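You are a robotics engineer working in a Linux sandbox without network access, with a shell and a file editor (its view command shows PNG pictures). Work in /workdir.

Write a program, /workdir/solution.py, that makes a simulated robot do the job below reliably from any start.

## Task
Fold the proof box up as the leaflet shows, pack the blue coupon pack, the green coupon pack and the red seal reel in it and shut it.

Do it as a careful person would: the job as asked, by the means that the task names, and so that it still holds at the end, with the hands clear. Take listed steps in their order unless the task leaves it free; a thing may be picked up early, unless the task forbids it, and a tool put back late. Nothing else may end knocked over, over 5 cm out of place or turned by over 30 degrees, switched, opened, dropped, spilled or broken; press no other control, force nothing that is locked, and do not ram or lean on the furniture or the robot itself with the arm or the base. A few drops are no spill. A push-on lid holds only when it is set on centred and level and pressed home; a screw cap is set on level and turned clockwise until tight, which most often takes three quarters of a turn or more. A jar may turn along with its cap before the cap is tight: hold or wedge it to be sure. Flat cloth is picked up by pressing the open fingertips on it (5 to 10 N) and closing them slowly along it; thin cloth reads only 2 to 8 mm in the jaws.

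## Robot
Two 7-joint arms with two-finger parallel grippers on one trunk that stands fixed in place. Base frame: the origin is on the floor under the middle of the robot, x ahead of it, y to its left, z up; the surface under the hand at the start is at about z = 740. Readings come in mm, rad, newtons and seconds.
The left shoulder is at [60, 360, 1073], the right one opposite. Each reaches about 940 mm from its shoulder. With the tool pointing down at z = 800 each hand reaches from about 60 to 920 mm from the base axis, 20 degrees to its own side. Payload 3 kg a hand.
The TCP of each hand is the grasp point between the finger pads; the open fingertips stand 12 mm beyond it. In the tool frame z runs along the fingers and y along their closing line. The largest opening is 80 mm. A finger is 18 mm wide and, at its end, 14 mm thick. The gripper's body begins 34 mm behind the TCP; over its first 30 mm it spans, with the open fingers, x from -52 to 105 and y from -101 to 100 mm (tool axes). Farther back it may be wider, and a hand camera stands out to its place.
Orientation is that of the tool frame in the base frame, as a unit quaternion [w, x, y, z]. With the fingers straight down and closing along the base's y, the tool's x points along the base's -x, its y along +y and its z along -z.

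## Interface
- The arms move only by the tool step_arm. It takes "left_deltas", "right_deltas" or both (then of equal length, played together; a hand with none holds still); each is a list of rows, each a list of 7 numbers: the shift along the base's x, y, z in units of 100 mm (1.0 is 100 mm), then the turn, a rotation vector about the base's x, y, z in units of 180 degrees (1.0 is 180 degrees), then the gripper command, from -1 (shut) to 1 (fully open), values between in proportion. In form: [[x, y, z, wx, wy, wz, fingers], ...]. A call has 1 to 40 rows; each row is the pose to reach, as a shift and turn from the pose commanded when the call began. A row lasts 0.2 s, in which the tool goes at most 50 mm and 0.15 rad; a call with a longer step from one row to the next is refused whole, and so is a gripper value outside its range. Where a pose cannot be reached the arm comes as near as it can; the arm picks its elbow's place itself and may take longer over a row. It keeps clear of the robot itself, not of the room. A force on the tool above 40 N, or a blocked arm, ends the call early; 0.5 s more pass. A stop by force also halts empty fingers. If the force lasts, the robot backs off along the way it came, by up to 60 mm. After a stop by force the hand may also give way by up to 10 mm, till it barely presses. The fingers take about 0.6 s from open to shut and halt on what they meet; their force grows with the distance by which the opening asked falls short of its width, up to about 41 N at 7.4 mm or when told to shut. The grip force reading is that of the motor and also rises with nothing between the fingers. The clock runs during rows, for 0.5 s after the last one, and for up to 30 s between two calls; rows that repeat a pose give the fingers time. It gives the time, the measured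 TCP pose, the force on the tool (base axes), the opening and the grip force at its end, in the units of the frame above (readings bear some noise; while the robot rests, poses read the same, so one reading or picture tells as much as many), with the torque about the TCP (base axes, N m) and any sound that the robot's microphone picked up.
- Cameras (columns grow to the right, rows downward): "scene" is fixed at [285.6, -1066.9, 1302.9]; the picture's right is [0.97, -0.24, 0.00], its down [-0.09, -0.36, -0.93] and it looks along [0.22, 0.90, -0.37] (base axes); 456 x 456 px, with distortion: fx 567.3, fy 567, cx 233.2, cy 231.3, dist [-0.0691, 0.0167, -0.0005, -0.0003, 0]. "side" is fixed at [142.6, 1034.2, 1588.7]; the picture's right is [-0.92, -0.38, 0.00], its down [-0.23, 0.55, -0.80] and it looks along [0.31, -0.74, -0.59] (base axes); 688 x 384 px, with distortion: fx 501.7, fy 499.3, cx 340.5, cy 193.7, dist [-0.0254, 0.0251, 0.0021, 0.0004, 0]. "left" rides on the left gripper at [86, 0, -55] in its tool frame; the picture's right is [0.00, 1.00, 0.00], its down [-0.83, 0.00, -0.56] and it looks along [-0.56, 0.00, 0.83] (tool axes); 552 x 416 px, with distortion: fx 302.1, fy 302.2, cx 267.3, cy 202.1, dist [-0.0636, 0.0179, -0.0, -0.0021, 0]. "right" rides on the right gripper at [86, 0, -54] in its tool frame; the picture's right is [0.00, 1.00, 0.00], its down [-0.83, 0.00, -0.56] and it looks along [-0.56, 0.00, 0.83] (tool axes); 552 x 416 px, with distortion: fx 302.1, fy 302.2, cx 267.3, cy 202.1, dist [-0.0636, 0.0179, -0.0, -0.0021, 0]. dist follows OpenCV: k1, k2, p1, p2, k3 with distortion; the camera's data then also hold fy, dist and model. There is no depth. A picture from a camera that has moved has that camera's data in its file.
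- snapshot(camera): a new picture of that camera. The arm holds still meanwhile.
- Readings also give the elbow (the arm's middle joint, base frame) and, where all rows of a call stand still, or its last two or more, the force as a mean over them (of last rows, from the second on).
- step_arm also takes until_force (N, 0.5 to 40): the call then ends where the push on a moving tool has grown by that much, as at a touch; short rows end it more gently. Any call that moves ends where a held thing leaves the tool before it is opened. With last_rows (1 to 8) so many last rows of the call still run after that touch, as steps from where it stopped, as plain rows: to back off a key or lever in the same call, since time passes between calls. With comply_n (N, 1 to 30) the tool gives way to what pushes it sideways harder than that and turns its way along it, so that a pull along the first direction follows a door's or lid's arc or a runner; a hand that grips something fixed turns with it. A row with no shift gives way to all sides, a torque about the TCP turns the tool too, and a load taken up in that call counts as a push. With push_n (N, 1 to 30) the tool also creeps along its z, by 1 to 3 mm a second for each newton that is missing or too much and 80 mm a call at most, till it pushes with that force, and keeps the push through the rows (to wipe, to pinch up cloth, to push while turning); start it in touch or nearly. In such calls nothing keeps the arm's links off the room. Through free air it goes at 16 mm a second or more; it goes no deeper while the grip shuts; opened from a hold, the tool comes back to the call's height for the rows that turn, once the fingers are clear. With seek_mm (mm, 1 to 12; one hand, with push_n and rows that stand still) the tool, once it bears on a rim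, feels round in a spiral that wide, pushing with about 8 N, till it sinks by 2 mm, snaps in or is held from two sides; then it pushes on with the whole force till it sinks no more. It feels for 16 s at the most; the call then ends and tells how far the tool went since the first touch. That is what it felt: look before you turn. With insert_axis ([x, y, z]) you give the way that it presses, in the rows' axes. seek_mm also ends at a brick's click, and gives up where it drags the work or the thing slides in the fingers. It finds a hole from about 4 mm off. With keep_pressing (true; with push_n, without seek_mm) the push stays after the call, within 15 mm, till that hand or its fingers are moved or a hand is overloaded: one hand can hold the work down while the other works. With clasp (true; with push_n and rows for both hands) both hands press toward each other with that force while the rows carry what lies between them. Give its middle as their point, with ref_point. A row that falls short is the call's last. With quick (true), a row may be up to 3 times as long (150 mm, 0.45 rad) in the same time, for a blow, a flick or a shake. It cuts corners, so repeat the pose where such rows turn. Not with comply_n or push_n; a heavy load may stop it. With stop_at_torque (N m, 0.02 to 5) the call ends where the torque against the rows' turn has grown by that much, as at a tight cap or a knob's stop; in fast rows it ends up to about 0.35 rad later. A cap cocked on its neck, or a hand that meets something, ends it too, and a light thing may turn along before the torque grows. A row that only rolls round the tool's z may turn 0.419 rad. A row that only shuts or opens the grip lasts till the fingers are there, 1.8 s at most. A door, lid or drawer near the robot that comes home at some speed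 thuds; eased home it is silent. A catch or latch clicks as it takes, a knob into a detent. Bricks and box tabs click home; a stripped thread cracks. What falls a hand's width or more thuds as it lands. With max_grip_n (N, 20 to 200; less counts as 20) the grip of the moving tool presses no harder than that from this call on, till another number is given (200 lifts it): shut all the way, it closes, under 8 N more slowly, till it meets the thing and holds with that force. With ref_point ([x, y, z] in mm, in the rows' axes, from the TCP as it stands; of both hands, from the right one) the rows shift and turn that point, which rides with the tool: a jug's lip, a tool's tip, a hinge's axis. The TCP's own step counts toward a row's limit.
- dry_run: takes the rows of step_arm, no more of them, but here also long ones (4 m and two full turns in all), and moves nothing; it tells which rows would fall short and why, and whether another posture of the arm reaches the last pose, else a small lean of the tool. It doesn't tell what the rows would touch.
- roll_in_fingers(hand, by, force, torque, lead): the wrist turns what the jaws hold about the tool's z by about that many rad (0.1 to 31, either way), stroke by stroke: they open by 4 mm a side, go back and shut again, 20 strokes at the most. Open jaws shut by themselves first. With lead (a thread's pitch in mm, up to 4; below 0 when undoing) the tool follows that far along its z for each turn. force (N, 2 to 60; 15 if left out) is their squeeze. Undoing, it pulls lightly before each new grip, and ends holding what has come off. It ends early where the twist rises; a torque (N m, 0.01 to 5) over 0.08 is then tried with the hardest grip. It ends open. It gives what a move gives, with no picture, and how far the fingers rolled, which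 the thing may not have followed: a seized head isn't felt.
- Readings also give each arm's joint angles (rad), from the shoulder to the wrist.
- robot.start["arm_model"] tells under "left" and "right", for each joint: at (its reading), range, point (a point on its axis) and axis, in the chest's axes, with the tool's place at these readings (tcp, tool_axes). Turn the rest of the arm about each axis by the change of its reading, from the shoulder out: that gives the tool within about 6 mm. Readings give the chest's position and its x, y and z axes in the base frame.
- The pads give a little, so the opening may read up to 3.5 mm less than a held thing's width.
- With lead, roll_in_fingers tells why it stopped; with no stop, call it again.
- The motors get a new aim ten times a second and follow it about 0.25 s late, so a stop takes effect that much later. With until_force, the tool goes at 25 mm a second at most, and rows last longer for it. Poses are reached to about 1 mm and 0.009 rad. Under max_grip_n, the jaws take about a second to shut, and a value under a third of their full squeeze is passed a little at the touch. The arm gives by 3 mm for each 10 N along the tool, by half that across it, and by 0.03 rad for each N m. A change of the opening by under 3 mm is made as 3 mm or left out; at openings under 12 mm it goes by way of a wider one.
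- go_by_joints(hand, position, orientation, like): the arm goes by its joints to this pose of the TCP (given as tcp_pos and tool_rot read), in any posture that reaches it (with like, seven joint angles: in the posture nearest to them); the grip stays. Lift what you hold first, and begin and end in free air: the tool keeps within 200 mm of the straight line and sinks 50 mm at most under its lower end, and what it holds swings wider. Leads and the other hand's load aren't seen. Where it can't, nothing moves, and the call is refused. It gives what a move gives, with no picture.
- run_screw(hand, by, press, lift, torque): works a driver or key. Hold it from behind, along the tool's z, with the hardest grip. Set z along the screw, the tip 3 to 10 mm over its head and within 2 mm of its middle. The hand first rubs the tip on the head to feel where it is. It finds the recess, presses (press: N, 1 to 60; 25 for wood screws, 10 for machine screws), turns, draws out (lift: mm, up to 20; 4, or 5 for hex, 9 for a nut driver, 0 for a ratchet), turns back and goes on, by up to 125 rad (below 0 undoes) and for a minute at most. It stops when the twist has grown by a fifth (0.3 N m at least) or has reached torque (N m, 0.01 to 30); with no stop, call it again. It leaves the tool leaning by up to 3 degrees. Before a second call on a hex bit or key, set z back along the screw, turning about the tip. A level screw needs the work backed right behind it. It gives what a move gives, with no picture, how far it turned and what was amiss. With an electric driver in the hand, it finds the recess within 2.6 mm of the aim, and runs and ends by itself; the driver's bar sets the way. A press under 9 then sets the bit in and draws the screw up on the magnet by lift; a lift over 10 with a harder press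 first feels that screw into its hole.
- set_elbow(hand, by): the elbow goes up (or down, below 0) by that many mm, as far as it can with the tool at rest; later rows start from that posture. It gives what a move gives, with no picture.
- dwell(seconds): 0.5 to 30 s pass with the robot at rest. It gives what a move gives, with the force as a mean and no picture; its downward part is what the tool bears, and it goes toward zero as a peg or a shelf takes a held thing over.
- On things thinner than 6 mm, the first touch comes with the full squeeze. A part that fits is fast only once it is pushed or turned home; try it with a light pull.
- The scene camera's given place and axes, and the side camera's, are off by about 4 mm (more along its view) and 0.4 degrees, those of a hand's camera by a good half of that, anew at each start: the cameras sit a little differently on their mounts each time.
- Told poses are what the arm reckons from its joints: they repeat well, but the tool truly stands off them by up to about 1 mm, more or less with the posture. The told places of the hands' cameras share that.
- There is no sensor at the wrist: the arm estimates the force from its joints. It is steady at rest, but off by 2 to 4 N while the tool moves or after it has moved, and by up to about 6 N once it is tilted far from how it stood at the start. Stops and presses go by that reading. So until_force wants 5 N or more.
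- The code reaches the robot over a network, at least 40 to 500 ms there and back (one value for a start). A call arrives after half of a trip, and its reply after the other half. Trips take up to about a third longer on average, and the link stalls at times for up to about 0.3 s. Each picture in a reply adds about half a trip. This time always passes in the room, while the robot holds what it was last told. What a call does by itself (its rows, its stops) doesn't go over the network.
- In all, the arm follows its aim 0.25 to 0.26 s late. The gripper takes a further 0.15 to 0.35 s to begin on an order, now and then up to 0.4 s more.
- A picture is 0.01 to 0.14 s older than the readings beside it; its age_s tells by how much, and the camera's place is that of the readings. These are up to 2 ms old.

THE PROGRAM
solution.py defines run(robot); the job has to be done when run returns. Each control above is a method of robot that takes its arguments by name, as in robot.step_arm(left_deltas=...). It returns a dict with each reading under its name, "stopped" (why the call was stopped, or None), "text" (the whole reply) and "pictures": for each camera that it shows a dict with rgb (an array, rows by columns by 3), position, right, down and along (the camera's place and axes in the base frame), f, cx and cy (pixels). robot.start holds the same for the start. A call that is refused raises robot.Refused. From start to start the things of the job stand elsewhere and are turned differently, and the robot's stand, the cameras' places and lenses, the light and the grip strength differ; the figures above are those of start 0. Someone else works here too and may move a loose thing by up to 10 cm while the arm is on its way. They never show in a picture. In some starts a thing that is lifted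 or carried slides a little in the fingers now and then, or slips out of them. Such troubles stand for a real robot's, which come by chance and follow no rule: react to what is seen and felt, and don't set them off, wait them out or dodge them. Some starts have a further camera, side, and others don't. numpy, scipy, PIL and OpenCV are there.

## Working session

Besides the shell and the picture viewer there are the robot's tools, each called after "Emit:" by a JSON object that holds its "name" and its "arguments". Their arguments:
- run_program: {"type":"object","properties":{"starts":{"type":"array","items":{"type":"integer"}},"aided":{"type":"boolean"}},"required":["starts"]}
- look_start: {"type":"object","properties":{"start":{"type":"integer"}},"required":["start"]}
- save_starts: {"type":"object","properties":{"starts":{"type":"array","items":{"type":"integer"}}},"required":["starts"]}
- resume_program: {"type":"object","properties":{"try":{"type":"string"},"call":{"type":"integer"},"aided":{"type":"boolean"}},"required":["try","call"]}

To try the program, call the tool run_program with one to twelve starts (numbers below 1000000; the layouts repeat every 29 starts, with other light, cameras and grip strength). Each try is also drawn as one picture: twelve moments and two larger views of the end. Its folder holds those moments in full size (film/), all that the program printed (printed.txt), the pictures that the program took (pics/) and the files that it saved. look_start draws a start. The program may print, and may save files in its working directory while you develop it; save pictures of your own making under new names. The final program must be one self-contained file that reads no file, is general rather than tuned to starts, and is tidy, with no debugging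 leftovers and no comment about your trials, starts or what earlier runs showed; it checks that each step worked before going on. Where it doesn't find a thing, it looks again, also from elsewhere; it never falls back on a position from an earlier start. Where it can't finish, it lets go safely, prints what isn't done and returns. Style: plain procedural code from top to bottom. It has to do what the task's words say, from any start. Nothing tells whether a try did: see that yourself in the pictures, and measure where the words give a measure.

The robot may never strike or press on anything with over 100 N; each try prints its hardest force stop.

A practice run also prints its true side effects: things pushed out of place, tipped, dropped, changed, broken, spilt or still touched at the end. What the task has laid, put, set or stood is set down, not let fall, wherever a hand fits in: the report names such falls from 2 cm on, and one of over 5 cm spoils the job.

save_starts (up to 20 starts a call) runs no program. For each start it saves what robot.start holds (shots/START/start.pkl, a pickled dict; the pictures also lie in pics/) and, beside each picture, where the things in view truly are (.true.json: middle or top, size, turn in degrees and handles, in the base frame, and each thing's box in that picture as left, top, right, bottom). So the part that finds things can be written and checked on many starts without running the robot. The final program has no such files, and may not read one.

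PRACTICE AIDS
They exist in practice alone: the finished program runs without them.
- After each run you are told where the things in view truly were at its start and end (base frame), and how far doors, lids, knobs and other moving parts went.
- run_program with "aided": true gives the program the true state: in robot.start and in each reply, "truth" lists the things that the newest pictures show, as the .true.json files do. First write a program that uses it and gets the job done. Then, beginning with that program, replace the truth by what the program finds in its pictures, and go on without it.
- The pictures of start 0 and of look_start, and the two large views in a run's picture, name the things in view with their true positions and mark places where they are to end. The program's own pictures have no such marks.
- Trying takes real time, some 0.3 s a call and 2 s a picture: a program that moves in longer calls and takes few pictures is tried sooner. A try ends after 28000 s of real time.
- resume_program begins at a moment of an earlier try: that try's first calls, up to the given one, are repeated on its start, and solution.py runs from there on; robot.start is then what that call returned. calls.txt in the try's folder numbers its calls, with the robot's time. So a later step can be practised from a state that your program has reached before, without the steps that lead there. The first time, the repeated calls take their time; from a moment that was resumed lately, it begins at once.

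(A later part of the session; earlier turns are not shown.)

```bash
cd /workdir && sed -n 336,412p src/p3_steps.py; cat src/p4_run.py
```

```text
def pry(hand, holder, hinge, out, length, heading, raised=0, push=10, width=46, gap=7):
    """Gets a finger under the edge of a panel that lies flat on the table.

    One finger pushes against the edge and lifts it by friction; the hand then rolls and turns so
    that the other finger takes over lower down. Gives a function for that finger's poses:
    out from the hinge, up, how far the hand has come square again (0 to 1), and its lean.
    """
    normal, along = toward(out), toward(out + 90)
    upright = tool(heading, out, 0.5)
    half, lift, spring = width / 2 + 14, 7.5, push / 1.8
    first = (-9 * np.sign(toward(heading) @ normal), half * np.sign(upright[:, 1] @ along), 12)
    second = (first[0], -first[1], 12)
    skew, drop = np.degrees(2.5 / half), lift - 1.2

    def pose(finger, radius, height, yaw, roll, lean=0):
        axes = turn(along, lean) @ turn(normal, np.degrees(roll / (2 * half))) @ turn(UP, yaw) @ upright
        point = (*hinge, 0) + normal * radius + UP * height + along * (half if finger is first else -half)
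        return on_box(point, axes, width, finger)

    def lifting(radius, height, roll=-1):
        return pose(first, radius, height, skew, roll)

    def under(outward, height, square, lean):
        rest = 1 - square
        return pose(second, outward + (slack - spring) * rest, floor + height, -skew * rest, drop * rest, lean)

    go(hand, lifting(length + gap, 45), lifting(length + gap, 12))
    go(hand, lifting(length + gap, 4), step=4)
    on_the_table = touch(hand, lifting(length + gap, -5))
    floor = tip(hand, first)[2] + 0.4
    if not on_the_table and raised < 12:
        go(hand, lifting(length + gap, 14), lifting(length - 18, 14), lifting(length - 18, 7), step=8)
        touch(hand, lifting(length - 18, -1))
        floor = tip(hand, first)[2] + 0.4 - CARD
        go(hand, lifting(length - 18, 12), lifting(length + gap, 12), lifting(length + gap, 4), step=8)
    go(hand, lifting(length + gap - 1, floor))
    idle = force(hand)
    press(holder)
    if raised >= 12:
        floor, slack = max(floor, 0), spring - 4
        return under
    radius = length - 3
    for tries_left in (3, 2, 1, 0):
        go(hand, lifting(radius, floor), step=2)
        missing = push - (force(hand) - idle) @ turn(UP, S.box[2]) @ normal
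        if missing < 1.5 or not tries_left:
            break
        radius -= min(3.5, missing / 1.8)
    if missing > push - 2:
        raise Trouble("the panel's edge was not felt")
    slack = radius + spring - length
    for height in (2, 4.5, lift):
        radius = slack + np.sqrt((length - spring) ** 2 - (0.85 * height) ** 2)
        go(hand, lifting(radius, floor + height, height - 1.2), step=2)
    go(hand, pose(first, radius, floor + lift, skew / 2, drop), pose(first, radius, floor + lift, 0, drop))
    go(hand, pose(second, radius, floor + 1.2, -skew / 2, drop), pose(second, radius, floor + 1.2, -skew, drop))
    return under


def raising(under, length, angle, lean=0):
    """The pose of a finger that bears a pried panel at this angle."""
    cos, sin = cos_sin(angle)
    square = np.clip((angle - 25) / 45, 0, 1)
    overlap = 5.3 + 4.2 * square
    back_cos, back_sin = cos_sin(max(angle, 90 - lean))
    return under(length * cos + 1.5 * sin - overlap * back_cos,
                 length * sin - overlap * back_sin + 1.5 * max(0, -cos), square, lean)


def fold(name, hand, holder, hinge, length, heading, most, lean=28, seconds=6):
    """Folds a panel up and on to the angle `most`, from which it springs back to stand."""
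    may_change(name)
    raised = S.angles[name]
    under = pry(hand, holder, hinge, PANELS[name][2], length, heading, raised)
    for angle in np.degrees(6.5 / length) + np.array([4, 9, 15, 22]):


# ---------------------------------------------------------------- the job

def let_go():
    """After a trouble: puts back what a hand still holds, and draws the fingers out and up."""
    for hand in (LEFT, RIGHT):
        resync(hand)
    if S.held:
        hand, name, axes, _ = S.held
        S.lost.add(name)
        if opening(hand) > ITEMS[name].width - 6:
            with suppress(Trouble):
                set_down(S.places[name], axes, 0, max(tip(hand)[2], 30))
        if S.held and opening(hand) > ITEMS[name].width - 6:
            with suppress(Trouble):
                touch(hand, shifted(hand, UP * (4 - tip(hand)[2])), step=4)
        S.held = None
    for hand in (LEFT, RIGHT):
        with suppress(Trouble):
            grip(hand, min(80, opening(hand) + 10), max_grip_n=200)
            if tip(hand)[2] < 200:
                position, axes, width = S.aim[hand]
                go(hand, (position - 45 * axes[:, 2], axes, width), step=10)
        resync(hand)
    with suppress(Trouble):
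        lift_hands(240)


def persist(done, step, *arguments, tries=4, squarely=True):
    """Repeats a step until it is seen to be done; tells whether it is."""
    for _ in range(tries):
        try:
            if S.troubled:
                locate()
                S.troubled = False
            if done():
                return True
            if squarely and not lies_well(1.5):
                for _ in range(3):
                    if not lies_well():
                        slide_box()
            step(*arguments)
        except Trouble as trouble:
            print(f"{' '.join((step.__name__, *arguments)).replace('_', ' ')}: {trouble}")
            let_go()
            S.troubled = True
    with suppress(Trouble):
        if S.troubled:
            locate()
            S.troubled = False
    return not S.troubled and done()


def begin(robot):
    S.robot, S.reply, S.mirror = robot, robot.start, np.ones(3)
    S.aim = {hand: (*measured(hand), min(80, opening(hand))) for hand in (LEFT, RIGHT)}
    S.mount, S.grey = {LEFT: np.zeros(6), RIGHT: np.zeros(6)}, {}
    S.box, S.angles, S.fixed, S.unsure = np.zeros(3), dict.fromkeys(PANELS, 0.0), set(), []
    S.places, S.lost, S.off_seat, S.held = {}, set(), {}, None
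    S.clicks, S.surveys = 0, 0
    S.troubled = S.calibrated = S.wall_folded = False


def take_stock():
    """Finds the blank, the items, the table's edge and what else stands about."""
    views = find_box_anew(known=False)
    if cos_sin(S.box[2])[0] < 0:
        set_mirror(-S.mirror[1])
        views = find_box_anew(known=False)
    S.box[2] = (S.box[2] + 180) % 360 - 180
    S.box = fit_box(views, S.box, S.angles, calibrate=True)[0]
    S.places = {name: search_item(views, name) for name in ITEMS}
    for name in ITEMS:
        if S.places[name] is None:
            find_item_anew(name)
    S.edge = table_edge(views)
    S.clutter = clutter(views)
    S.goal = work_pose()
    locate()


def do_the_job():
    """Gives what could not be done, or None."""
    for tries_left in (2, 1, 0):
        try:
            take_stock()
            break
        except Trouble as trouble:
            if not tries_left:
                return f"{trouble}; nothing is folded or packed"
    for name in ITEMS:
        persist(lambda: not in_the_way(name), park, name, tries=7, squarely=False)
    persist(lies_well, slide_box, tries=5, squarely=False)
    persist(lambda: S.calibrated, calibrate_cameras, tries=2)

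    for name in SIDES:
        if not persist(lambda: S.angles[name] > 80, fold_side, name):
            return f"the {name} is not up; the box is not folded, packed or shut"
    if not persist(lambda: not ears_out(), fold_ears) and min(S.angles[name] for name in EARS) < 70:
        return "the ears are not in; the box is not folded, packed or shut"
    if not persist(lambda: S.angles["front wall"] > 9, raise_front):
        return "the front wall is not up; the box is not folded, packed or shut"
    if not persist(latched, roll_front, tries=3) and S.angles["front wall"] < 84:
        return "the front wall is not latched; the box is not folded, packed or shut"
    persist(lambda: S.wall_folded and lid_lies_back(), fold_back_wall, tries=3)
    for name in WINGS:
        if not persist(lambda: S.angles[name] > 82, fold_wing, name):
            return f"the lid's {name} is not folded; the box is not packed or shut"
    if not persist(lambda: S.angles["flap"] > 55, fold_flap, squarely=False):
        return "the lid's flap is not folded; the box is not packed or shut"

    for name in ITEMS:
        persist(lambda: S.off_seat.get(name, np.inf) < 5, pack, name, tries=8, squarely=False)
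        if S.off_seat.get(name, np.inf) > 20:
            return f"the {name} is not in the box; the box is not shut"
    for name in WINGS:  # an item that slipped out may have bent them open
        persist(lambda: S.angles[name] > 80, fold_wing, name, squarely=False)
    persist(lambda: S.angles["flap"] > 55, fold_flap, squarely=False)
    if not persist(is_shut, shut, tries=3, squarely=False):
        return "the lid is not shut"
    return None if latched() else "the front wall's tabs were not heard to latch"


def run(robot):
    begin(robot)
    left_undone = do_the_job()
    with suppress(Trouble):
        lift_hands(200)
    print(f"Not done: {left_undone}." if left_undone else "The box is folded, packed and shut.")
```

```bash
cd /workdir && cat src/p1_motion.py; cat src/dbg.py
```

```text
"""Folds the proof box from its flat blank, packs the coupon packs and the reel in it and shuts it.

Work frame: the base frame, moved up to the table top and mirrored if need be so that the
blank's lid lies to the left. Box frame: origin in the middle of the box's bottom, Y toward
the lid, X away from the robot. Lengths are in mm, angles in degrees, forces in newtons.
A pose is (TCP position, tool axes, opening) in the work frame.
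"""
import re
from contextlib import suppress
from types import SimpleNamespace

import cv2
import numpy as np
from scipy.optimize import least_squares
from scipy.spatial.transform import Rotation

TABLE_Z = 740.0
UP = np.array([0.0, 0.0, 1.0])
LEFT, RIGHT = "left", "right"
TIP = (0, 0, 12)
CAMERA = (86, 0, -55)
EASY_POSTURE = [0.2, 0.15, 0.2, 2.1, 0.1, 1.1, 0.4]

S = SimpleNamespace()


class Trouble(Exception):
    """A step did not go as it should."""


# ---------------------------------------------------------------- frames

def toward(angle):
    return np.array([np.cos(np.radians(angle)), np.sin(np.radians(angle)), 0.0])


def turn(axis, angle):
    return Rotation.from_rotvec(np.asarray(axis, float) * np.radians(angle)).as_matrix()


def cos_sin(angle):
    return np.cos(np.radians(angle)), np.sin(np.radians(angle))


def tool(heading, lean_to=0, lean=0):
    """Fingers down, camera toward `heading`, the hand's body leaning toward `lean_to`."""
    x = toward(heading)
    return turn(toward(lean_to + 90), lean) @ np.column_stack([x, np.cross(-UP, x), -UP])


def on_table(point, axes, width, at=TIP):
    """The pose that puts the tool's point `at` on a point of the work frame."""
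    return np.asarray(point, float) - axes @ np.asarray(at, float), axes, width


def from_box(points, box=None):
    x, y, yaw = S.box if box is None else box
    return np.asarray(points, float) @ turn(UP, yaw).T + [x, y, 0]


def to_box(points, box=None):
    x, y, yaw = S.box if box is None else box
    return (np.asarray(points, float) - [x, y, 0]) @ turn(UP, yaw)


def on_box(point, axes, width, at=TIP):
    """As on_table, with the point and the axes given in the box frame."""
    return on_table(from_box(point), turn(UP, S.box[2]) @ axes, width, at)


def arm(hand):
    """The real arm behind a hand of the work frame."""
    return hand if S.mirror[1] > 0 else other(hand)


def measured(hand):
    w, x, y, z = S.reply[arm(hand) + "_tool_rot"]
    axes = Rotation.from_quat([x, y, z, w]).as_matrix() * np.outer(S.mirror, S.mirror)
    return (np.array(S.reply[arm(hand) + "_tcp_pos"]) - UP * TABLE_Z) * S.mirror, axes


def force(hand):
    return np.array(S.reply[arm(hand) + "_force"]) * S.mirror


def opening(hand):
    return S.reply[arm(hand) + "_width"]


def tip(hand, at=TIP):
    """Where a point of the tool is, in the box frame."""
    position, axes = measured(hand)
    return to_box(position + axes @ np.asarray(at, float))


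def resync(hand):
    S.aim[hand] = (*measured(hand), S.aim[hand][2])


def shifted(hand, shift=(0, 0, 0), width=None):
    """The hand's present aim, shifted along the box's axes."""
    position, axes, now = S.aim[hand]
    return position + turn(UP, S.box[2]) @ np.asarray(shift, float), axes, now if width is None else width


def set_mirror(sign):
    widths = {arm(hand): S.aim[hand][2] for hand in S.aim}
    S.mirror = np.array([1.0, sign, 1.0])
    S.aim = {hand: (*measured(hand), widths[arm(hand)]) for hand in S.aim}


# ---------------------------------------------------------------- moves

def rows_along(ways, step, swing):
    """Cuts each hand's way into rows, so that the hands pass their waypoints together."""
    count = max(len(way) for way in ways.values())
    ways = {hand: [S.aim[hand]] + way + way[-1:] * (count - len(way)) for hand, way in ways.items()}
    rows = {hand: [] for hand in ways}
    for i in range(count):
        turns = {hand: Rotation.from_matrix(way[i + 1][1] @ way[i][1].T).as_rotvec() for hand, way in ways.items()}
        parts = max(max(np.linalg.norm(way[i + 1][0] - way[i][0]) / step, np.linalg.norm(turns[hand]) / swing)
                    for hand, way in ways.items())
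        parts = max(1, int(np.ceil(parts - 1e-6)))
        for hand, way in ways.items():
            (p0, axes, w0), (p1, _, w1) = way[i], way[i + 1]
            for t in np.arange(1, parts + 1) / parts:
                turned = Rotation.from_rotvec(turns[hand] * t).as_matrix() @ axes
                rows[hand].append((p0 + (p1 - p0) * t, turned, w0 + (w1 - w0) * t))
    return rows


def row_for(hand, pose):
    position, axes, width = pose
    spin = Rotation.from_matrix(axes @ S.aim[hand][1].T).as_rotvec() * S.mirror * S.mirror[1]
    grip = np.clip(width / 40 - 1, -1, 1)
    return [float(v) for v in (*((position - S.aim[hand][0]) * S.mirror / 100), *(spin / np.pi), grip)]


def heading_of(hand, axes):
    """Where the camera points, counted so that the wrist can turn from any one value to another."""
    least = -61 if hand == LEFT else 61
    return (np.degrees(np.arctan2(axes[1, 0], axes[0, 0])) - least) % 360 + least


def move(ways, step=40, swing=0.14, **options):
    """Plays the ways of one or both hands. Tells whether a touch that was asked for ended it."""
    for hand, way in ways.items():
        now, then = heading_of(hand, S.aim[hand][1]), heading_of(hand, way[0][1])
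        if abs(then - now) > 150:
            go(hand, (S.aim[hand][0], tool((now + then) / 2), S.aim[hand][2]))
    rows = rows_along(ways, step, swing)
    for first in range(0, max(map(len, rows.values())), 40):
        part = {hand: poses[first:first + 40] for hand, poses in rows.items()}
        deltas = {arm(hand) + "_deltas": [row_for(hand, pose) for pose in poses] for hand, poses in part.items()}
        try:
            S.reply = S.robot.step_arm(**deltas, **options)
        except S.robot.Refused as refusal:
            raise Trouble(f"a move was refused: {refusal}")
        stopped, short = S.reply["stopped"], "out of reach" in S.reply["text"]
        S.clicks += S.reply["text"].count("click")
        for hand, poses in part.items():
            S.aim[hand] = poses[-1]
            if stopped or short or "push_n" in options:
                resync(hand)
        if stopped and "as much as was asked" in stopped:
            return True
        if stopped and "left the tool" in stopped and not S.held:  # card that was squeezed has given way
            at = first + int((re.findall(r"row (\d+)", stopped) or [len(part[hand])])[0])
            return at < len(rows[hand]) and move({hand: poses[at:] for hand, poses in rows.items()}, step, swing, **options)
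        if stopped or short:
            raise Trouble(stopped or "a pose is out of reach")
    return False


def go(hand, *poses, **options):
    return move({hand: list(poses)}, **options)


def touch(hand, pose, push=6, step=1.5):
    return go(hand, pose, until_force=push, step=step)


def wait(seconds):
    S.reply = S.robot.dwell(seconds=seconds)


def grip(hand, width, **options):
    go(hand, *[shifted(hand, width=width)] * 3, **options)


def press(hand):
    """Bears down on what the hand touches, and keeps doing so while the other hand works."""
    go(hand, *[shifted(hand)] * 3, push_n=22, keep_pressing=True, insert_axis=[0, 0, -1])


def let_up(hand):
    """Ends a press. A stop by force ends it just as well."""
    with suppress(Trouble):
        go(hand, shifted(hand, UP * 17), step=5)
    resync(hand)


def rise(hand, height):
    go(hand, shifted(hand, UP * max(0, height - tip(hand)[2])))


def straighten_arms():
    """An arm that has wound itself up would swing its elbow into the other one's way."""
    for hand in (LEFT, RIGHT):
        side = arm(hand)
        joints = S.reply[side + "_joint angles"]
        if abs(joints[0] - joints[2]) > 0.6:
            try:
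                S.reply = S.robot.go_by_joints(hand=side, position=S.reply[side + "_tcp_pos"],
                                               orientation=S.reply[side + "_tool_rot"], like=EASY_POSTURE)
            except S.robot.Refused:
                with suppress(S.robot.Refused):
                    S.reply = S.robot.set_elbow(hand=side, by=250)
            resync(hand)


def viewpoint(point, heading, lean, width=80):
    """The pose with the hand's camera at a point; at a lean of 34 it looks straight down."""
    return on_table(point, tool(heading, heading + 180, lean), width, CAMERA)


def from_shoulder(hand, place):
    return np.asarray(place)[..., :2] - (60, 360 if hand == LEFT else -360)


def other(hand):
    return RIGHT if hand == LEFT else LEFT

# ---------------------------------------------------------------- DEBUG (not part of the final file)
import pickle, traceback, sys
np.set_printoptions(suppress=True, precision=1, linewidth=150)
D = SimpleNamespace(T={}, n=0, log=[], seen=set(), calls=0, elbows=False)
import builtins
def print(*a):
    with open('dbg.txt','a') as f: builtins.print(*a,file=f)
    if str(a[0]).startswith(('RESULT','ABORTED')): builtins.print(*a)
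def _caller():
    names=[f.name for f in traceback.extract_stack() if f.filename==__file__ and not f.name.startswith('_') and f.name not in('run','move','go','touch','step_arm','snapshot','dwell','<module>','<lambda>','<listcomp>','<dictcomp>','attempt','call','look','look_with_both','overlook')]
    return '/'.join(names[-3:])
def elbow_swing(hand):
    shoulder = np.array(S.robot.start["arm_model"][arm(hand)]["point"][0]) + S.reply["chest position"]
    reach = np.cross(np.array(S.reply[arm(hand) + "_tcp_pos"]) - shoulder, UP)
    return abs((S.reply[arm(hand) + "_elbow"] - shoulder) @ reach) / np.linalg.norm(reach)
class _Proxy:
    def __init__(s, robot): s.r=robot; s.start=dict(robot.start); s.start.setdefault('arm_model',{'left':{'point':[[60,360,0]]},'right':{'point':[[60,-360,0]]}}); s.Refused=robot.Refused; s._note(robot.start)
    def _note(s, r):
        if r.get('truth'):
            D.seen=set()
            for t in r['truth']:
                n=t['name'].replace('proof box ',''); D.T[n]=t; D.seen.add(n)
    def __getattr__(s, name):
        def call(**kw):
            r=getattr(s.r,name)(**kw); s._note(r); D.calls+=1
            if name=='snapshot':
                D.n+=1
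                pic={k:v for k,v in r['pictures'][kw['camera']].items() if k!='rgb'}
                D.log.append(dict(call=D.calls,cam=kw['camera'],pic=pic,truth=r.get('truth'),who=_caller(),mirror=S.mirror[1],box=np.array(S.box),angles=dict(getattr(S,'angles',{})),
                                  reply={k:v for k,v in S.reply.items() if k not in('pictures','truth','text','arm_model')}))
                pickle.dump(D.log,open('log.pkl','wb'))
            elif name=='step_arm':
                extra=[l for l in r['text'].split('\n') if not l.startswith(('time','left_','right_','chest','stopped','left joints','right joints','stops so far','truth'))]
                bad='out of reach' in r['text'] or (r['stopped'] and 'as much' not in r['stopped'])
                if bad or any('thud' in l or 'click' in l for l in extra):
                    print(f"  #{D.calls} [{r['time']:.0f}] {_caller()}", (r['stopped'] or '')[:100], *[l[:160] for l in extra], *[(h[0],np.array(r[h+'_tcp_pos']).round().tolist(),r[h+'_force']) for h in ('left','right') if h+'_deltas' in kw])
            if name=='go_by_joints': print(f'  #{D.calls} go_by_joints',kw['hand'],r['stopped'] or '')
            if D.elbows and name!='snapshot' and name!='dry_run' and 'left_elbow' in r:
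                S.reply=r
                for h in (LEFT,RIGHT):
                    e=elbow_swing(h)
                    if abs(e-D.sw.get(h,0))>70: print(f'  #{D.calls} {_caller()} {name} {h} elbow swing {e:.0f}',r[arm(h)+'_joint angles']); D.sw[h]=e
            return r
        return call
_PIV={'right side':(91.5,0),'left side':(-91.5,0),'front wall':(0,-86.5),'back wall':(0,86.5)}
def _truebox():
    T={n:D.T[n] for n in D.seen}; m=S.mirror[1]
    P=[(0,0)] if 'proof box' in T else []; Q=[T['proof box']['centre'][:2]] if P else []
    for n in _PIV:
        if n in T: P.append(_PIV[n]); Q.append(T[n]['pivot'][:2])
    if 'lid' in T and abs(T.get('back wall',{'now':9})['now'])<3: P.append((0,134.5)); Q.append(T['lid']['pivot'][:2])
    if 'lid flap' in T and abs(T['lid flap']['pivot'][2]-741.5)<8: P.append((0,297.7)); Q.append(T['lid flap']['pivot'][:2])
    if len(P)<3: return None
    P=np.array(P,float)@[1,1j]; Q=np.array(Q,float)@[1,1j]
    e=np.sum((Q-Q.mean())*np.conj(P-P.mean())); e/=abs(e); o=Q.mean()-e*P.mean(); yaw=np.degrees(np.angle(e))
    if m<0: yaw=(180-yaw+180)%360-180
    return np.array([o.real,o.imag*m,yaw])
def _state():
    return ' '.join((''.join(x[0] for x in k.split()) if k!='lid' else k)+'=%d'%round(t['now']) for k,t in sorted(D.T.items()) if 'now' in t and k in D.seen and abs(t['now'])>0.6)
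_begin=begin
def begin(robot):
    P=_Proxy(robot)
    if 'left_tcp_pos' not in P.start: P.start.update({k:v for k,v in robot.dwell(seconds=0.5).items() if k!='pictures'}); D.calls+=1
    _begin(P)
_locate=locate
def locate():
    try: v=_locate()
    finally:
        t=_truebox(); ab=lambda k:(''.join(x[0] for x in k.split()) if k not in('lid','flap') else k)
        tr={k:x for k,x in (y.split('=') for y in _state().split())}; new=' '.join(f'{k}={x}' for k,x in tr.items() if abs(int(x)-int(D.tr.get(k,0)))>1); D.tr.update(tr)
        print(f'#{D.calls} {_caller().replace("/locate","").replace("do_the_job/","").replace("persist/","")}:',S.box,'err',(S.box-t) if t is not None else '','|',' '.join('%s=%d'%(ab(k),round(a)) for k,a in S.angles.items() if a and k not in S.fixed),'| TRUE',new)
        D.states[D.calls]=pickle.loads(pickle.dumps({k:v for k,v in vars(S).items() if k not in('robot','reply')})); pickle.dump(D.states,open('states.pkl','wb'))
    return v
D.states={}; D.sw={}; D.tr={}
_sight_closely=sight_closely
def sight_closely(hand,name):
    R=_sight_closely(hand,name); r=R[1]; t=D.T.get(name)
    print(f'  #{D.calls} sight {name[:4]}',S.places[name],round(r),'size',round(R[0]),'err',(S.places[name]-np.array(t['centre'][:2])*S.mirror[:2],round(t['centre'][2]),round((r-t['yaw']*S.mirror[1]+90)%180-90) if 'yaw' in t else '') if t else '')
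    return R
_let_go=let_go
def let_go():
    e=sys.exc_info()[1]
    print('  TROUBLE',D.calls,[(f.name,f.lineno) for f in traceback.extract_tb(e.__traceback__)][1:] if e else ''); S.robot.r.snapshot(camera='scene'); D.calls+=1
    D.troubles+=1
    if D.troubles>D.max_troubles: raise SystemExit
    _let_go()
D.troubles=0; D.max_troubles=9
_take_stock=take_stock
def take_stock():
    _take_stock(); print('stock: goal',S.goal,'edge',S.edge,{k[:4]:v.round().tolist() for k,v in S.places.items()})
def _resume(robot,run,call,**more):
    global take_stock,in_the_way
    D.calls=call; begin(robot); st=pickle.load(open(f'/workdir/runs/{run}/states.pkl','rb'))[call]; vars(S).update(st); vars(S).update(more)
    take_stock=lambda:None
    if S.calibrated: in_the_way=lambda n:False
def _peek(h,tag=''):
    look(h); print('  peek',D.calls,tag,_truebox(),_state(),'tilt',D.T.get('proof box',{}).get('tilt'),force(LEFT),force(RIGHT))
def _fine(h,tag=''):
    look(h); T=D.T; print('  fine',D.calls,tag,' '.join('%s=%.1f'%(''.join(x[0] for x in k.split()),t['now']) for k,t in sorted(T.items()) if 'now' in t and k in D.seen and abs(t['now'])>3),'| tip',tip(other(h)),'w',opening(other(h)),S.reply[arm(other(h))+'_grip_force'],force(other(h)),'clicks',S.clicks)
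def _job():
    try: print('RESULT',do_the_job()); lift_hands(200)
    except SystemExit: print('ABORTED')
def _trace(hand,eye,names,scene=False):
    """peek after each move of `hand` made inside the named functions"""
    global move
    inner=move
    def traced(ways,**kw):
        r=inner(ways,**kw)
        st=[f for f in traceback.extract_stack() if f.name in names]
        if st and list(ways)==[hand] and sum(f.name=='traced' for f in traceback.extract_stack())==1:
            _fine(eye,f'L{st[-1].lineno} {"STOP" if r else ""}')
            if scene: S.robot.r.snapshot(camera='scene'); D.calls+=1
        return r
    move=traced
def _lidtrace(names):
    global move
    inner=move
    def traced(ways,**kw):
        try: r=inner(ways,**kw)
        finally:
            st=[f for f in traceback.extract_stack() if f.name in names]
            if st and sum(f.name=='traced' for f in traceback.extract_stack())==1 and not any(f.name in('start_lid','hold_tray','locate') for f in traceback.extract_stack()):
                S.robot.snapshot(camera='scene'); T=D.T; m=S.mirror
                g=lambda n:(round(T[n]['now'],1) if n in D.seen else None)
                pv=lambda n:(to_box((np.array(T[n]['pivot'])-UP*740)*m)[1:] if n in D.seen else None)
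                print(f'  {D.calls} L{st[-1].lineno}',list(ways)[0][0],'bw',_bw(),'lid',g('lid'),'lf',g('lid flap'),'ears',g('left back ear'),g('right back ear'),'tilt',T.get('proof box',{}).get('tilt'),'fwY',pv('front wall'),'flaphinge',pv('lid flap'),'L',tip(LEFT,(-9,0,12))[1:],force(LEFT)[1:],'R',tip(RIGHT,(-9,0,12))[1:],force(RIGHT)[1:])
        return r
    move=traced
def _bw():
    """back wall angle from the truth, also where the wall itself is not in view"""
    T=D.T
    if 'back wall' in D.seen: return round(T['back wall']['now'],1)
    if 'lid' in D.seen: return round(float(np.degrees(np.arcsin(np.clip((T['lid']['pivot'][2]-741.5)/48,-1,1)))))
_back_wall_seen=back_wall_seen
def back_wall_seen():
    r=_back_wall_seen(); print(f'  #{D.calls} back_wall_seen',r,'true',_bw(),D.T['lid']['now']); D.checks+=1; return 0 if D.checks==D.force_fallback else r
D.force_fallback=0; D.checks=0
def _drop(name,x,y,heading,tries=4):
    """carries the item over a point of the box frame, lets it fall and runs the recovery"""
    D.max_troubles=999
    locate(); hand=pick(name); h=box_height()+24
    go(hand,shifted(hand,UP*(h-tip(hand)[2])),step=25)
    go(hand,*[on_box((x,y,h),tool(heading),0)]*2,step=30)
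    S.held=None; grip(hand,ITEMS[name].width+6,max_grip_n=200); S.lost.add(name); S.off_seat.pop(name,None)
    _let_go(); S.troubled=True
    overlook(); t=D.T[name]
    print(f'DROP {name[:4]} at {x,y,heading} -> pic {D.n}',to_box((np.array(t['centre'])-UP*740)*S.mirror),{k:t[k] for k in('yaw','tilt') if k in t})
    ok=persist(lambda: S.off_seat.get(name, np.inf) < 5, pack, name, squarely=False,tries=tries); t=D.T[name]
    print('DROPPED',ok,to_box((np.array(t['centre'])-UP*740)*S.mirror),{k:t[k] for k in('yaw','tilt') if k in t},_state())
    return ok
_propped_up=propped_up
def propped_up(hand,name):
    r=_propped_up(hand,name)
    if r: print('  propped',round(r),D.T[name]['centre'][2]-740 if name in D.T else '')
    return r
```

```bash
cd /workdir && cat src/p2_vision.py; cat dev/m.py; ls runs/117_start119 runs/117_start119/pics | head -150
```

```text
# ---------------------------------------------------------------- the blank

CARD = 3.0


def both(outline):
    """An outline that is symmetric about the box's Y axis, from its half at X > 0."""
    return outline + [(-x, y) for x, y in reversed(outline)]


def panels_of_blank():
    """name: (parent, point on the crease, direction away from the crease, convex outline when flat)"""
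    panels = {
        "bottom": (None, (0, 0), 0, both([(91.5, -86.5), (91.5, 86.5)])),
        "front wall": ("bottom", (0, -86.5), 270, both([(91.5, -134.5), (91.5, -86.5)])),
        "wall top": ("front wall", (0, -134.5), 270, both([(88, -141.3), (88, -134.5)])),
        "inner wall": ("wall top", (0, -141.3), 270, both([(85.5, -187.3), (88.3, -141.3)])),
        "back wall": ("bottom", (0, 86.5), 90, both([(91.5, 86.5), (91.5, 134.5)])),
        "lid": ("back wall", (0, 134.5), 90, both([(87, 134.5), (87, 297.7)])),
        "flap": ("lid", (0, 297.7), 90, both([(82, 297.7), (70, 336.5)])),
    }
    for name, sign in (("near", -1), ("far", 1)):
        out = 90 - 90 * sign
        half = {
            "side": ("bottom", (91.5, 0), out, [(91.5, -83), (139.5, -83), (139.5, 83), (91.5, 83)]),
            "front ear": (name + " side", (115, -83), 270,
                          [(94, -83), (94, -143), (127, -143), (137.5, -125), (137.5, -83)]),
            "back ear": (name + " side", (115, 83), 90,
                         [(94, 83), (94, 137.3), (127, 137.3), (137.5, 121), (137.5, 83)]),
            "wing": ("lid", (87, 0), out,
                     [(87, 138), (102, 147), (115, 161.5), (124, 179), (127, 192), (127, 275), (87, 290.5)]),
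            "tab": ("inner wall", (0, -186.5), 270, [(31, -186.5), (34, -190.3), (66, -190.3), (69, -186.5)]),
        }
        for part, (parent, (x, y), away, outline) in half.items():
            panels[f"{name} {part}"] = (parent, (sign * x, y), away, [(sign * u, v) for u, v in outline])
    return panels


PANELS = panels_of_blank()
PRISMS = {name: np.array([(x, y, z) for z in (0, CARD) for x, y in panel[3]], float) for name, panel in PANELS.items()}


def fold_up(box, angles):
    """For each panel the rotation and shift from the flat blank to where it is in the work frame."""
    placed = {"bottom": (turn(UP, box[2]), np.array([box[0], box[1], 0.0]))}
    for name, (parent, (x, y), away, _) in PANELS.items():
        if parent:
            rotation, shift = placed[parent]
            crease = np.array([x, y, CARD / 2])
            bent = rotation @ turn(toward(away - 90), angles[name]) if angles[name] else rotation
            placed[name] = (bent, shift + rotation @ crease - bent @ crease)
    return placed


# ---------------------------------------------------------------- pictures

def view_from(shot, camera, hand_pose):
    view = SimpleNamespace(camera=camera, rgb=np.asarray(shot["rgb"], np.float32),
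                           position=(np.array(shot["position"]) - UP * TABLE_Z) * S.mirror,
                           axes=np.array([shot["right"], shot["down"], shot["along"]]) * S.mirror,
                           focal=np.array([shot["f"], shot.get("fy", shot["f"])]),
                           centre=np.array([shot["cx"], shot["cy"]]), lens=shot.get("dist", [0] * 5))
    position, axes, width = hand_pose
    view.clear = np.ones(view.rgb.shape[:2], np.uint8)
    for sign in (-1, 1):
        finger = [(x, sign * (width / 2 + y), z) for x, y, z in
                  ((10, -1, 12), (10, 15, 12), (-10, -1, 12), (-10, -1, -8), (-18, 8, -36), (12, 16, -8), (12, 38, -30))]
        corners = pixels(view, position + np.array(finger) @ axes.T)
        cv2.fillConvexPoly(view.clear, cv2.convexHull(np.int32(corners)), 0)
    view.clear = cv2.erode(view.clear, np.ones((15, 15), np.uint8))
    return view


def look(hand):
    camera = arm(hand)
    view = view_from(S.robot.snapshot(camera=camera)["pictures"][camera], camera, (*measured(hand), opening(hand)))
    if camera not in S.grey:
        S.grey[camera] = commonest_tint(view)
    return coloured(view)


def commonest_tint(view):
    """The tint of the bare table, which is grey, in this camera."""
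    rgb = cv2.blur(view.rgb, (5, 5))[view.clear > 0] + 2
    tints = np.log(rgb[:, [0, 2]] / rgb[:, [1]])
    counts = np.histogram2d(*tints.T, bins=61, range=[[-0.305, 0.305]] * 2)[0]
    red, blue = np.unravel_index(cv2.GaussianBlur(counts, (0, 0), 1.5).argmax(), counts.shape)
    return np.exp(np.array([red - 30, 0, blue - 30], np.float32) / 100)


def coloured(view):
    """Adds the colours as logarithms, free of the camera's tint, and how far each pixel is brown card."""
    view.log = np.log(cv2.GaussianBlur(view.rgb, (0, 0), 0.7) / S.grey[view.camera] + 2)
    red, green, blue = np.moveaxis(view.log, -1, 0)
    view.card = np.clip((red - blue - 0.12) / 0.3, 0, 1) * (red - green < 0.55)
    return view


def pinhole(view, points, mount=None):
    """Where points of the work frame fall in the camera, at unit depth."""
    mount = S.mount[view.camera] if mount is None else mount
    seen = (np.asarray(points, float) - view.position) @ view.axes.T
    seen = seen + mount[:3] + np.cross(np.radians(mount[3:]), seen)
    return seen[..., :2] / np.maximum(seen[..., 2:], 1.0)


def through_lens(view, flat):
    k1, k2, p1, p2, k3 = view.lens
    x, y = np.moveaxis(np.clip(flat, -1.5, 1.5), -1, 0)
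    r2 = x * x + y * y
    gain = 1 + k1 * r2 + k2 * r2 ** 2 + k3 * r2 ** 3
    bent = [x * gain + 2 * p1 * x * y + p2 * (r2 + 2 * x * x), y * gain + p1 * (r2 + 2 * y * y) + 2 * p2 * x * y]
    return np.stack(bent, -1) * view.focal + view.centre


def pixels(view, points):
    return through_lens(view, pinhole(view, points))


def sample(image, at):
    at = np.float32(at)
    return cv2.remap(image, at[..., 0], at[..., 1], cv2.INTER_LINEAR)


def grid(xs, ys, z):
    return np.stack(np.broadcast_arrays(xs[:, None], ys[None, :], z), -1)


def from_above(views, points, layer):
    """The mean of a layer of the views at a grid of points; NaN where none of them sees the point."""
    total, count = 0.0, 0.0
    for view in views:
        at = pixels(view, points)
        seen = sample(np.float32(view.clear), at) > 0.99
        total = total + sample(np.float32(layer(view)), at) * seen
        count = count + seen
    return np.where(count > 0, total / np.maximum(count, 1), np.nan)


# ---------------------------------------------------------------- finding the box

def search_box(views, angles, middle, spread):
    """The pose within `spread` of `middle` at which the box's outline from above matches best."""
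    cell, half = 5.0, 75
    xs, ys = np.arange(100, 1000, cell), np.arange(-800, 800, cell)
    points = grid(xs, ys, CARD)
    card = from_above(views, points, lambda view: view.card)
    card = np.pad(np.float32(np.nan_to_num(2 * card - 1)), half)
    allowed = np.uint8(np.all(abs(points[..., :2] - middle[:2]) < spread[:2], axis=-1))
    best = (-np.inf, None)
    for yaw in middle[2] + np.arange(-spread[2], spread[2], 3):
        shape = np.zeros((2 * half + 1,) * 2, np.float32)
        for name, (rotation, shift) in fold_up((0, 0, yaw), angles).items():
            corners = (PRISMS[name] @ rotation.T + shift)[:, [1, 0]] / cell + half
            cv2.fillConvexPoly(shape, cv2.convexHull(np.int32(corners * 16)), 1, shift=4)
        rim = cv2.dilate(shape, np.ones((9, 9), np.uint8)) - shape
        pattern = shape / shape.sum() - rim / rim.sum()
        _, score, _, (j, i) = cv2.minMaxLoc(cv2.matchTemplate(card, pattern, cv2.TM_CCORR), allowed)
        best = max(best, (score, np.array([xs[i], ys[j], yaw], float)), key=lambda found: found[0])
    return best[1]


def outline_of(view, placed):
    """The panels' outlines in the camera, and the mask that they fill at `scale` pixels a unit."""
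    scale, middle = 300, 400
    mask, hulls = np.zeros((2 * middle, 2 * middle), np.uint8), {}
    for name, (rotation, shift) in placed.items():
        flat = np.clip(pinhole(view, PRISMS[name] @ rotation.T + shift), -20, 20)
        order = cv2.convexHull(np.float32(flat), returnPoints=False).ravel()
        hulls[name] = (order, flat)
        cv2.fillConvexPoly(mask, np.int32((flat[order] * scale + middle) * 16), 1, shift=4)
    return hulls, lambda flat: sample(mask, flat * scale + middle)


def edges_seen(view, placed, reach):
    """Points on the box's outline, each with the card's edge found within `reach` pixels of it."""
    hulls, covered = outline_of(view, placed)
    names, points, normals = [], [], []
    for name, (order, flat) in hulls.items():
        for a, b in zip(order, np.roll(order, -1)):
            along = flat[b] - flat[a]
            count = min(int(np.linalg.norm(along) * view.focal[0] / 6), 60)
            for t in (np.arange(count) + 0.5) / max(count, 1):
                names.append(name)
                points.append(PRISMS[name][a] * (1 - t) + PRISMS[name][b] * t)
                normals.append(np.array([along[1], -along[0]]) / np.linalg.norm(along))
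    names, points, normals = np.array(names), np.array(points), np.array(normals)
    flat = pinhole(view, place_points(names, points, placed))
    offsets = np.arange(-reach - 4, reach + 4.1, 0.5)
    lines = flat[:, None] + normals[:, None] * offsets[:, None] / view.focal[0]
    at = through_lens(view, lines)
    close = abs(offsets) <= 5
    usable = ~covered(lines)[:, (offsets >= 2) & close].any(1) & sample(view.clear, at)[:, close].all(1)
    card = sample(view.card, at)
    kernel = np.concatenate([np.ones(8), [0], -np.ones(8)]) / 8
    drop = np.lib.stride_tricks.sliding_window_view(card, 17, axis=1) @ kernel
    peak = (drop - 0.15 * abs(offsets[8:-8]) / reach).argmax(1)
    rows = np.arange(len(peak))
    window = card[rows[:, None], peak[:, None] + np.arange(17)]
    found = usable & (drop[rows, peak] > 0.55) & (peak > 0) & (peak < drop.shape[1] - 1)
    offset = offsets[peak] - 0.25 + 0.5 * window.sum(1)
    target = flat + normals * offset[:, None] / view.focal[0]
    return SimpleNamespace(view=view, names=names[found], points=points[found], normals=normals[found],
                           target=target[found], expected=usable.sum())


def place_points(names, points, placed):
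    result = np.empty_like(points)
    for name in np.unique(names):
        rotation, shift = placed[name]
        result[names == name] = points[names == name] @ rotation.T + shift
    return result


def misses(edges, placed, mount=None):
    flat = pinhole(edges.view, place_points(edges.names, edges.points, placed), mount)
    return ((flat - edges.target) * edges.normals).sum(1) * edges.view.focal[0]


def fit_box(views, box, angles, loose=(), calibrate=False):
    """Fits the box's pose and its `loose` creases to the views, and if asked the cameras' mounts.

    Gives the pose, the angles and the share of the outline that was found where it should be.
    """
    cameras = sorted({view.camera for view in views}) if calibrate else []
    guess = np.concatenate([box, [angles[name] for name in loose], np.zeros(6 * len(cameras))])
    spread = np.array([100, 100, 100] + [6] * len(loose) + [0.5, 0.5, 0.7, 0.05, 0.05, 0.05] * len(cameras))

    def unpack(values):
        mounts = dict(zip(cameras, values[3 + len(loose):].reshape(-1, 6)))
        return values[:3], {**angles, **dict(zip(loose, values[3:]))}, mounts

    def residuals(values, softness):
        pose, bends, mounts = unpack(values)
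        placed = fold_up(pose, bends)
        errors = np.concatenate([misses(edges, placed, mounts.get(edges.view.camera)) for edges in found])
        errors = np.sign(errors) * softness * np.sqrt(np.log1p((errors / softness) ** 2))
        return np.concatenate([errors, (values - guess) / spread])

    values = guess
    for reach in (22, 10, 4):
        placed = fold_up(*unpack(values)[:2])
        found = [edges_seen(view, placed, reach) for view in views]
        if sum(len(edges.names) for edges in found) < 30:
            return box, angles, 0.0
        values = least_squares(residuals, values, args=(reach / 4,), x_scale=np.minimum(spread, 1), max_nfev=12).x
        S.mount.update(unpack(values)[2])
    pose, bends, _ = unpack(values)
    good = sum((abs(misses(edges, fold_up(pose, bends))) < 2).sum() for edges in found)
    return pose, bends, good / sum(edges.expected for edges in found)


def likeliest(views, choices):
    """Of several settings for some creases, the one whose outline agrees best with the views."""
    across = np.stack(np.meshgrid(np.arange(-1, 1, 0.008), np.arange(-0.7, 0.7, 0.008)), -1)
    scores = np.array([-0.2 * sum(abs(S.angles[name] - angle) for name, angle in choice.items()) for choice in choices])
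    for view in views:
        at = through_lens(view, across)
        evidence = (2 * sample(view.card, at) - 1) * sample(view.clear, at)
        for i, choice in enumerate(choices):
            covered = outline_of(view, fold_up(S.box, {**S.angles, **choice}))[1]
            scores[i] += (evidence * covered(across)).sum()
    return choices[scores.argmax()]


def roughness(view):
    light = view.log[..., 1]
    return cv2.GaussianBlur(abs(light - cv2.GaussianBlur(light, (0, 0), 2)), (0, 0), 1.5)


def ear_seen(views, name):
    """An ear's angle. It stands in front of other card, so it is told by the flutes along its top edge."""
    x, y = np.sign(PANELS[name][1])
    top = np.array([(137.5 * x, along * y, CARD / 2) for along in np.arange(95, 121, 1.5)])
    angles = np.arange(-25, 126, 2)
    placed = [fold_up(S.box, {**S.angles, name: angle})[name] for angle in angles]
    seen = from_above(views, np.array([top @ rotation.T + shift for rotation, shift in placed]), roughness)
    return float(angles[np.nan_to_num(seen).mean(1).argmax()])


# ---------------------------------------------------------------- finding the other things

ITEMS = {"blue coupon pack": SimpleNamespace(channel=2, width=48, radius=54, seat=(15, 41)),
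         "green coupon pack": SimpleNamespace(channel=1, width=48, radius=54, seat=(27, -25)),
         "red seal reel": SimpleNamespace(channel=0, width=52, radius=27, seat=(-53, -16))}
ITEM_HEIGHT = 21.5
CELL = 4.0
XS, YS = np.arange(160, 960, CELL), np.arange(-760, 760, CELL)


def colour_of(view, name):
    """How far each pixel has the item's colour, from 0 to 1."""
    red, green, blue = np.moveaxis(view.log, -1, 0)
    lead = (red - green - 0.2, np.minimum(green - red, 3 * (green - blue)), np.minimum(blue - red, 2 * (blue - green)))
    return np.clip((lead[ITEMS[name].channel] - 0.15) / 0.3, 0, 1)


def warmth(view):
    return view.log[..., 0] - view.log[..., 2]


def search_item(views, name):
    """The item's rough place: a patch of its colour and size that is not part of something larger."""
    points = grid(XS, YS, ITEM_HEIGHT)
    maps = np.nan_to_num([from_above([view], points, lambda v: colour_of(v, name)) for view in views])
    grey = abs(from_above(views, points, warmth)) < 0.1
    joined = cv2.morphologyEx(np.uint8(maps.max(0) > 0.6), cv2.MORPH_CLOSE, np.ones((5, 5), np.uint8))
    count, labels, stats, _ = cv2.connectedComponentsWithStats(joined)
    best = (0, None)
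    for label in range(1, count):
        area = stats[label, cv2.CC_STAT_AREA] * CELL ** 2
        if 400 < area < 6500:
            weight = maps.sum(0) * (labels == label)
            middle = (points[..., :2] * weight[..., None]).sum((0, 1)) / weight.sum()
            ring = abs(np.linalg.norm(points[..., :2] - middle, axis=-1) - 75) < 15
            surround = max(grey[ring].mean(), float(np.all(abs(to_box([*middle, 0])[:2] - (0, 110)) < (130, 230))))
            best = max(best, (surround * min(area, 1500), middle), key=lambda found: found[0])
    return best[1] if best[0] > 200 else None


def table_edge(views):
    """How far ahead the table begins: where the pictures brighten along their whole width, from floor to top."""
    xs = np.arange(210, 560, 2.0)
    points = grid(xs, YS[abs(YS) < 480], 0)
    light = np.hstack([from_above([view], points, lambda v: np.where(v.card > 0.3, np.nan, v.log[..., 2])) for view in views])
    step = np.ma.median(np.ma.masked_invalid(light[8:] - light[:-8]), axis=1).filled(0)
    if step.max() < 0.15:
        raise Trouble("the table's edge was not found")
    return xs[step.argmax() + 4]


def footprint(box, x_half, y_from, y_to):
    """Each cell's distance from a rectangle in the box frame."""
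    x, y, _ = np.moveaxis(to_box(grid(XS, YS, 0), box), -1, 0)
    return np.hypot(np.maximum(abs(x) - x_half, 0), np.maximum(np.maximum(y_from - y, y - y_to), 0))


def distance_from(place):
    return np.linalg.norm(grid(XS, YS, 0)[..., :2] - place, axis=-1)


def clutter(views):
    """The cells of the table that are taken up by things that have no part in the job."""
    taken = ~(abs(from_above(views, grid(XS, YS, 0), warmth)) < 0.1)
    taken &= (footprint(S.box, 140, -191, 337) > 10) & (XS[:, None] > S.edge + 10)
    for name, place in S.places.items():
        taken &= distance_from(place) > ITEMS[name].radius + 25
    return cv2.morphologyEx(np.uint8(taken), cv2.MORPH_OPEN, np.ones((5, 5), np.uint8)) > 0
import sys,glob,cv2,numpy as np,os
# usage: m.py cols scale spec...   spec = RUN[_start]:idx,a-b,...
cols=int(sys.argv[1]); sc=float(sys.argv[2]); fs=[]
for spec in sys.argv[3:]:
    r,idx=spec.split(':')
    if r=='last': ds=sorted(glob.glob('runs/*'))[-1:]
    elif '_' in r: a,b=r.split('_'); ds=glob.glob(f'runs/{int(a):03d}_start{b}')
    else: ds=sorted(glob.glob(f'runs/{int(r):03d}_*'))
    for d in ds:
        allf=sorted((f for f in glob.glob(d+'/pics/*.png') if not os.path.basename(f).startswith('000')),key=lambda f:int(os.path.basename(f).split('_')[0]))
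        for a in idx.split(','):
            if a[0]=='c': fs+=glob.glob(d+f'/pics/{int(a[1:]):03d}_*.png')
            elif a[0]=='f': fs.append(sorted(glob.glob(d+'/film/*'))[int(a[1:])])
            elif '..' in a: i,j=a.split('..'); fs+=allf[int(i) if i else None:int(j) if j else None]
            else: fs.append(allf[int(a)])
ims=[]
for f in fs:
    im=cv2.imread(f)
    if '_left' in f or '_right' in f: im=im[::-1,::-1]
    im=np.clip(im*min(2.0,125/max(1,np.median(im))),0,255).astype(np.uint8)
    im=cv2.resize(im,None,fx=sc,fy=sc,interpolation=cv2.INTER_CUBIC if sc>1 else cv2.INTER_AREA)
    cv2.putText(im,f.split('/')[1].split('start')[1]+':'+os.path.basename(f)[:-4],(4,16),0,0.5,(0,255,255),2); ims.append(im)
H=max(i.shape[0] for i in ims); Wd=max(i.shape[1] for i in ims)
rows=(len(ims)+cols-1)//cols
o=np.zeros((rows*H,cols*Wd,3),np.uint8)
for k,i in enumerate(ims): o[k//cols*H:k//cols*H+i.shape[0],k%cols*Wd:k%cols*Wd+i.shape[1]]=i
cv2.imwrite('dev/a.png',o); print(o.shape,len(ims))
runs/117_start119:
calls.txt
dbg.txt
film
film.png
log.pkl
pics
printed.txt
solution.py
states.pkl

runs/117_start119/pics:
000_left.json
000_left.png
000_right.json
000_right.png
000_scene.json
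000_scene.png
000_side.json
000_side.png
003_left.json
003_left.png
004_right.json
004_right.png
007_left.json
007_left.png
008_right.json
008_right.png
010_left.json
010_left.png
011_right.json
011_right.png
014_left.json
014_left.png
015_right.json
015_right.png
019_right.json
019_right.png
021_right.json
021_right.png
047_left.json
047_left.png
048_right.json
048_right.png
050_left.json
050_left.png
052_right.json
052_right.png
054_left.json
054_left.png
055_right.json
055_right.png
058_left.json
058_left.png
059_right.json
059_right.png
063_left.json
063_left.png
064_right.json
064_right.png
106_left.json
106_left.png
107_right.json
107_right.png
140_left.json
140_left.png
141_right.json
141_right.png
189_left.json
189_left.png
190_right.json
190_right.png
219_left.json
219_left.png
220_right.json
220_right.png
247_left.json
247_left.png
248_right.json
248_right.png
272_left.json
272_left.png
273_right.json
273_right.png
289_left.json
289_left.png
290_right.json
290_right.png
326_left.json
326_left.png
327_right.json
327_right.png
356_left.json
356_left.png
357_right.json
357_right.png
386_left.json
386_left.png
387_right.json
387_right.png
389_left.json
389_left.png
390_right.json
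390_right.png
394_left.json
394_left.png
396_left.json
396_left.png
408_left.json
408_left.png
413_left.json
413_left.png
414_right.json
414_right.png
416_left.json
416_left.png
417_right.json
417_right.png
421_left.json
421_left.png
423_left.json
423_left.png
428_scene.json
428_scene.png
434_left.json
434_left.png
435_right.json
435_right.png
437_left.json
437_left.png
438_right.json
438_right.png
441_left.json
441_left.png
442_right.json
442_right.png
444_left.json
444_left.png
445_right.json
445_right.png
447_left.json
447_left.png
448_right.json
448_right.png
452_left.json
452_left.png
455_left.json
455_left.png
467_left.json
467_left.png
```

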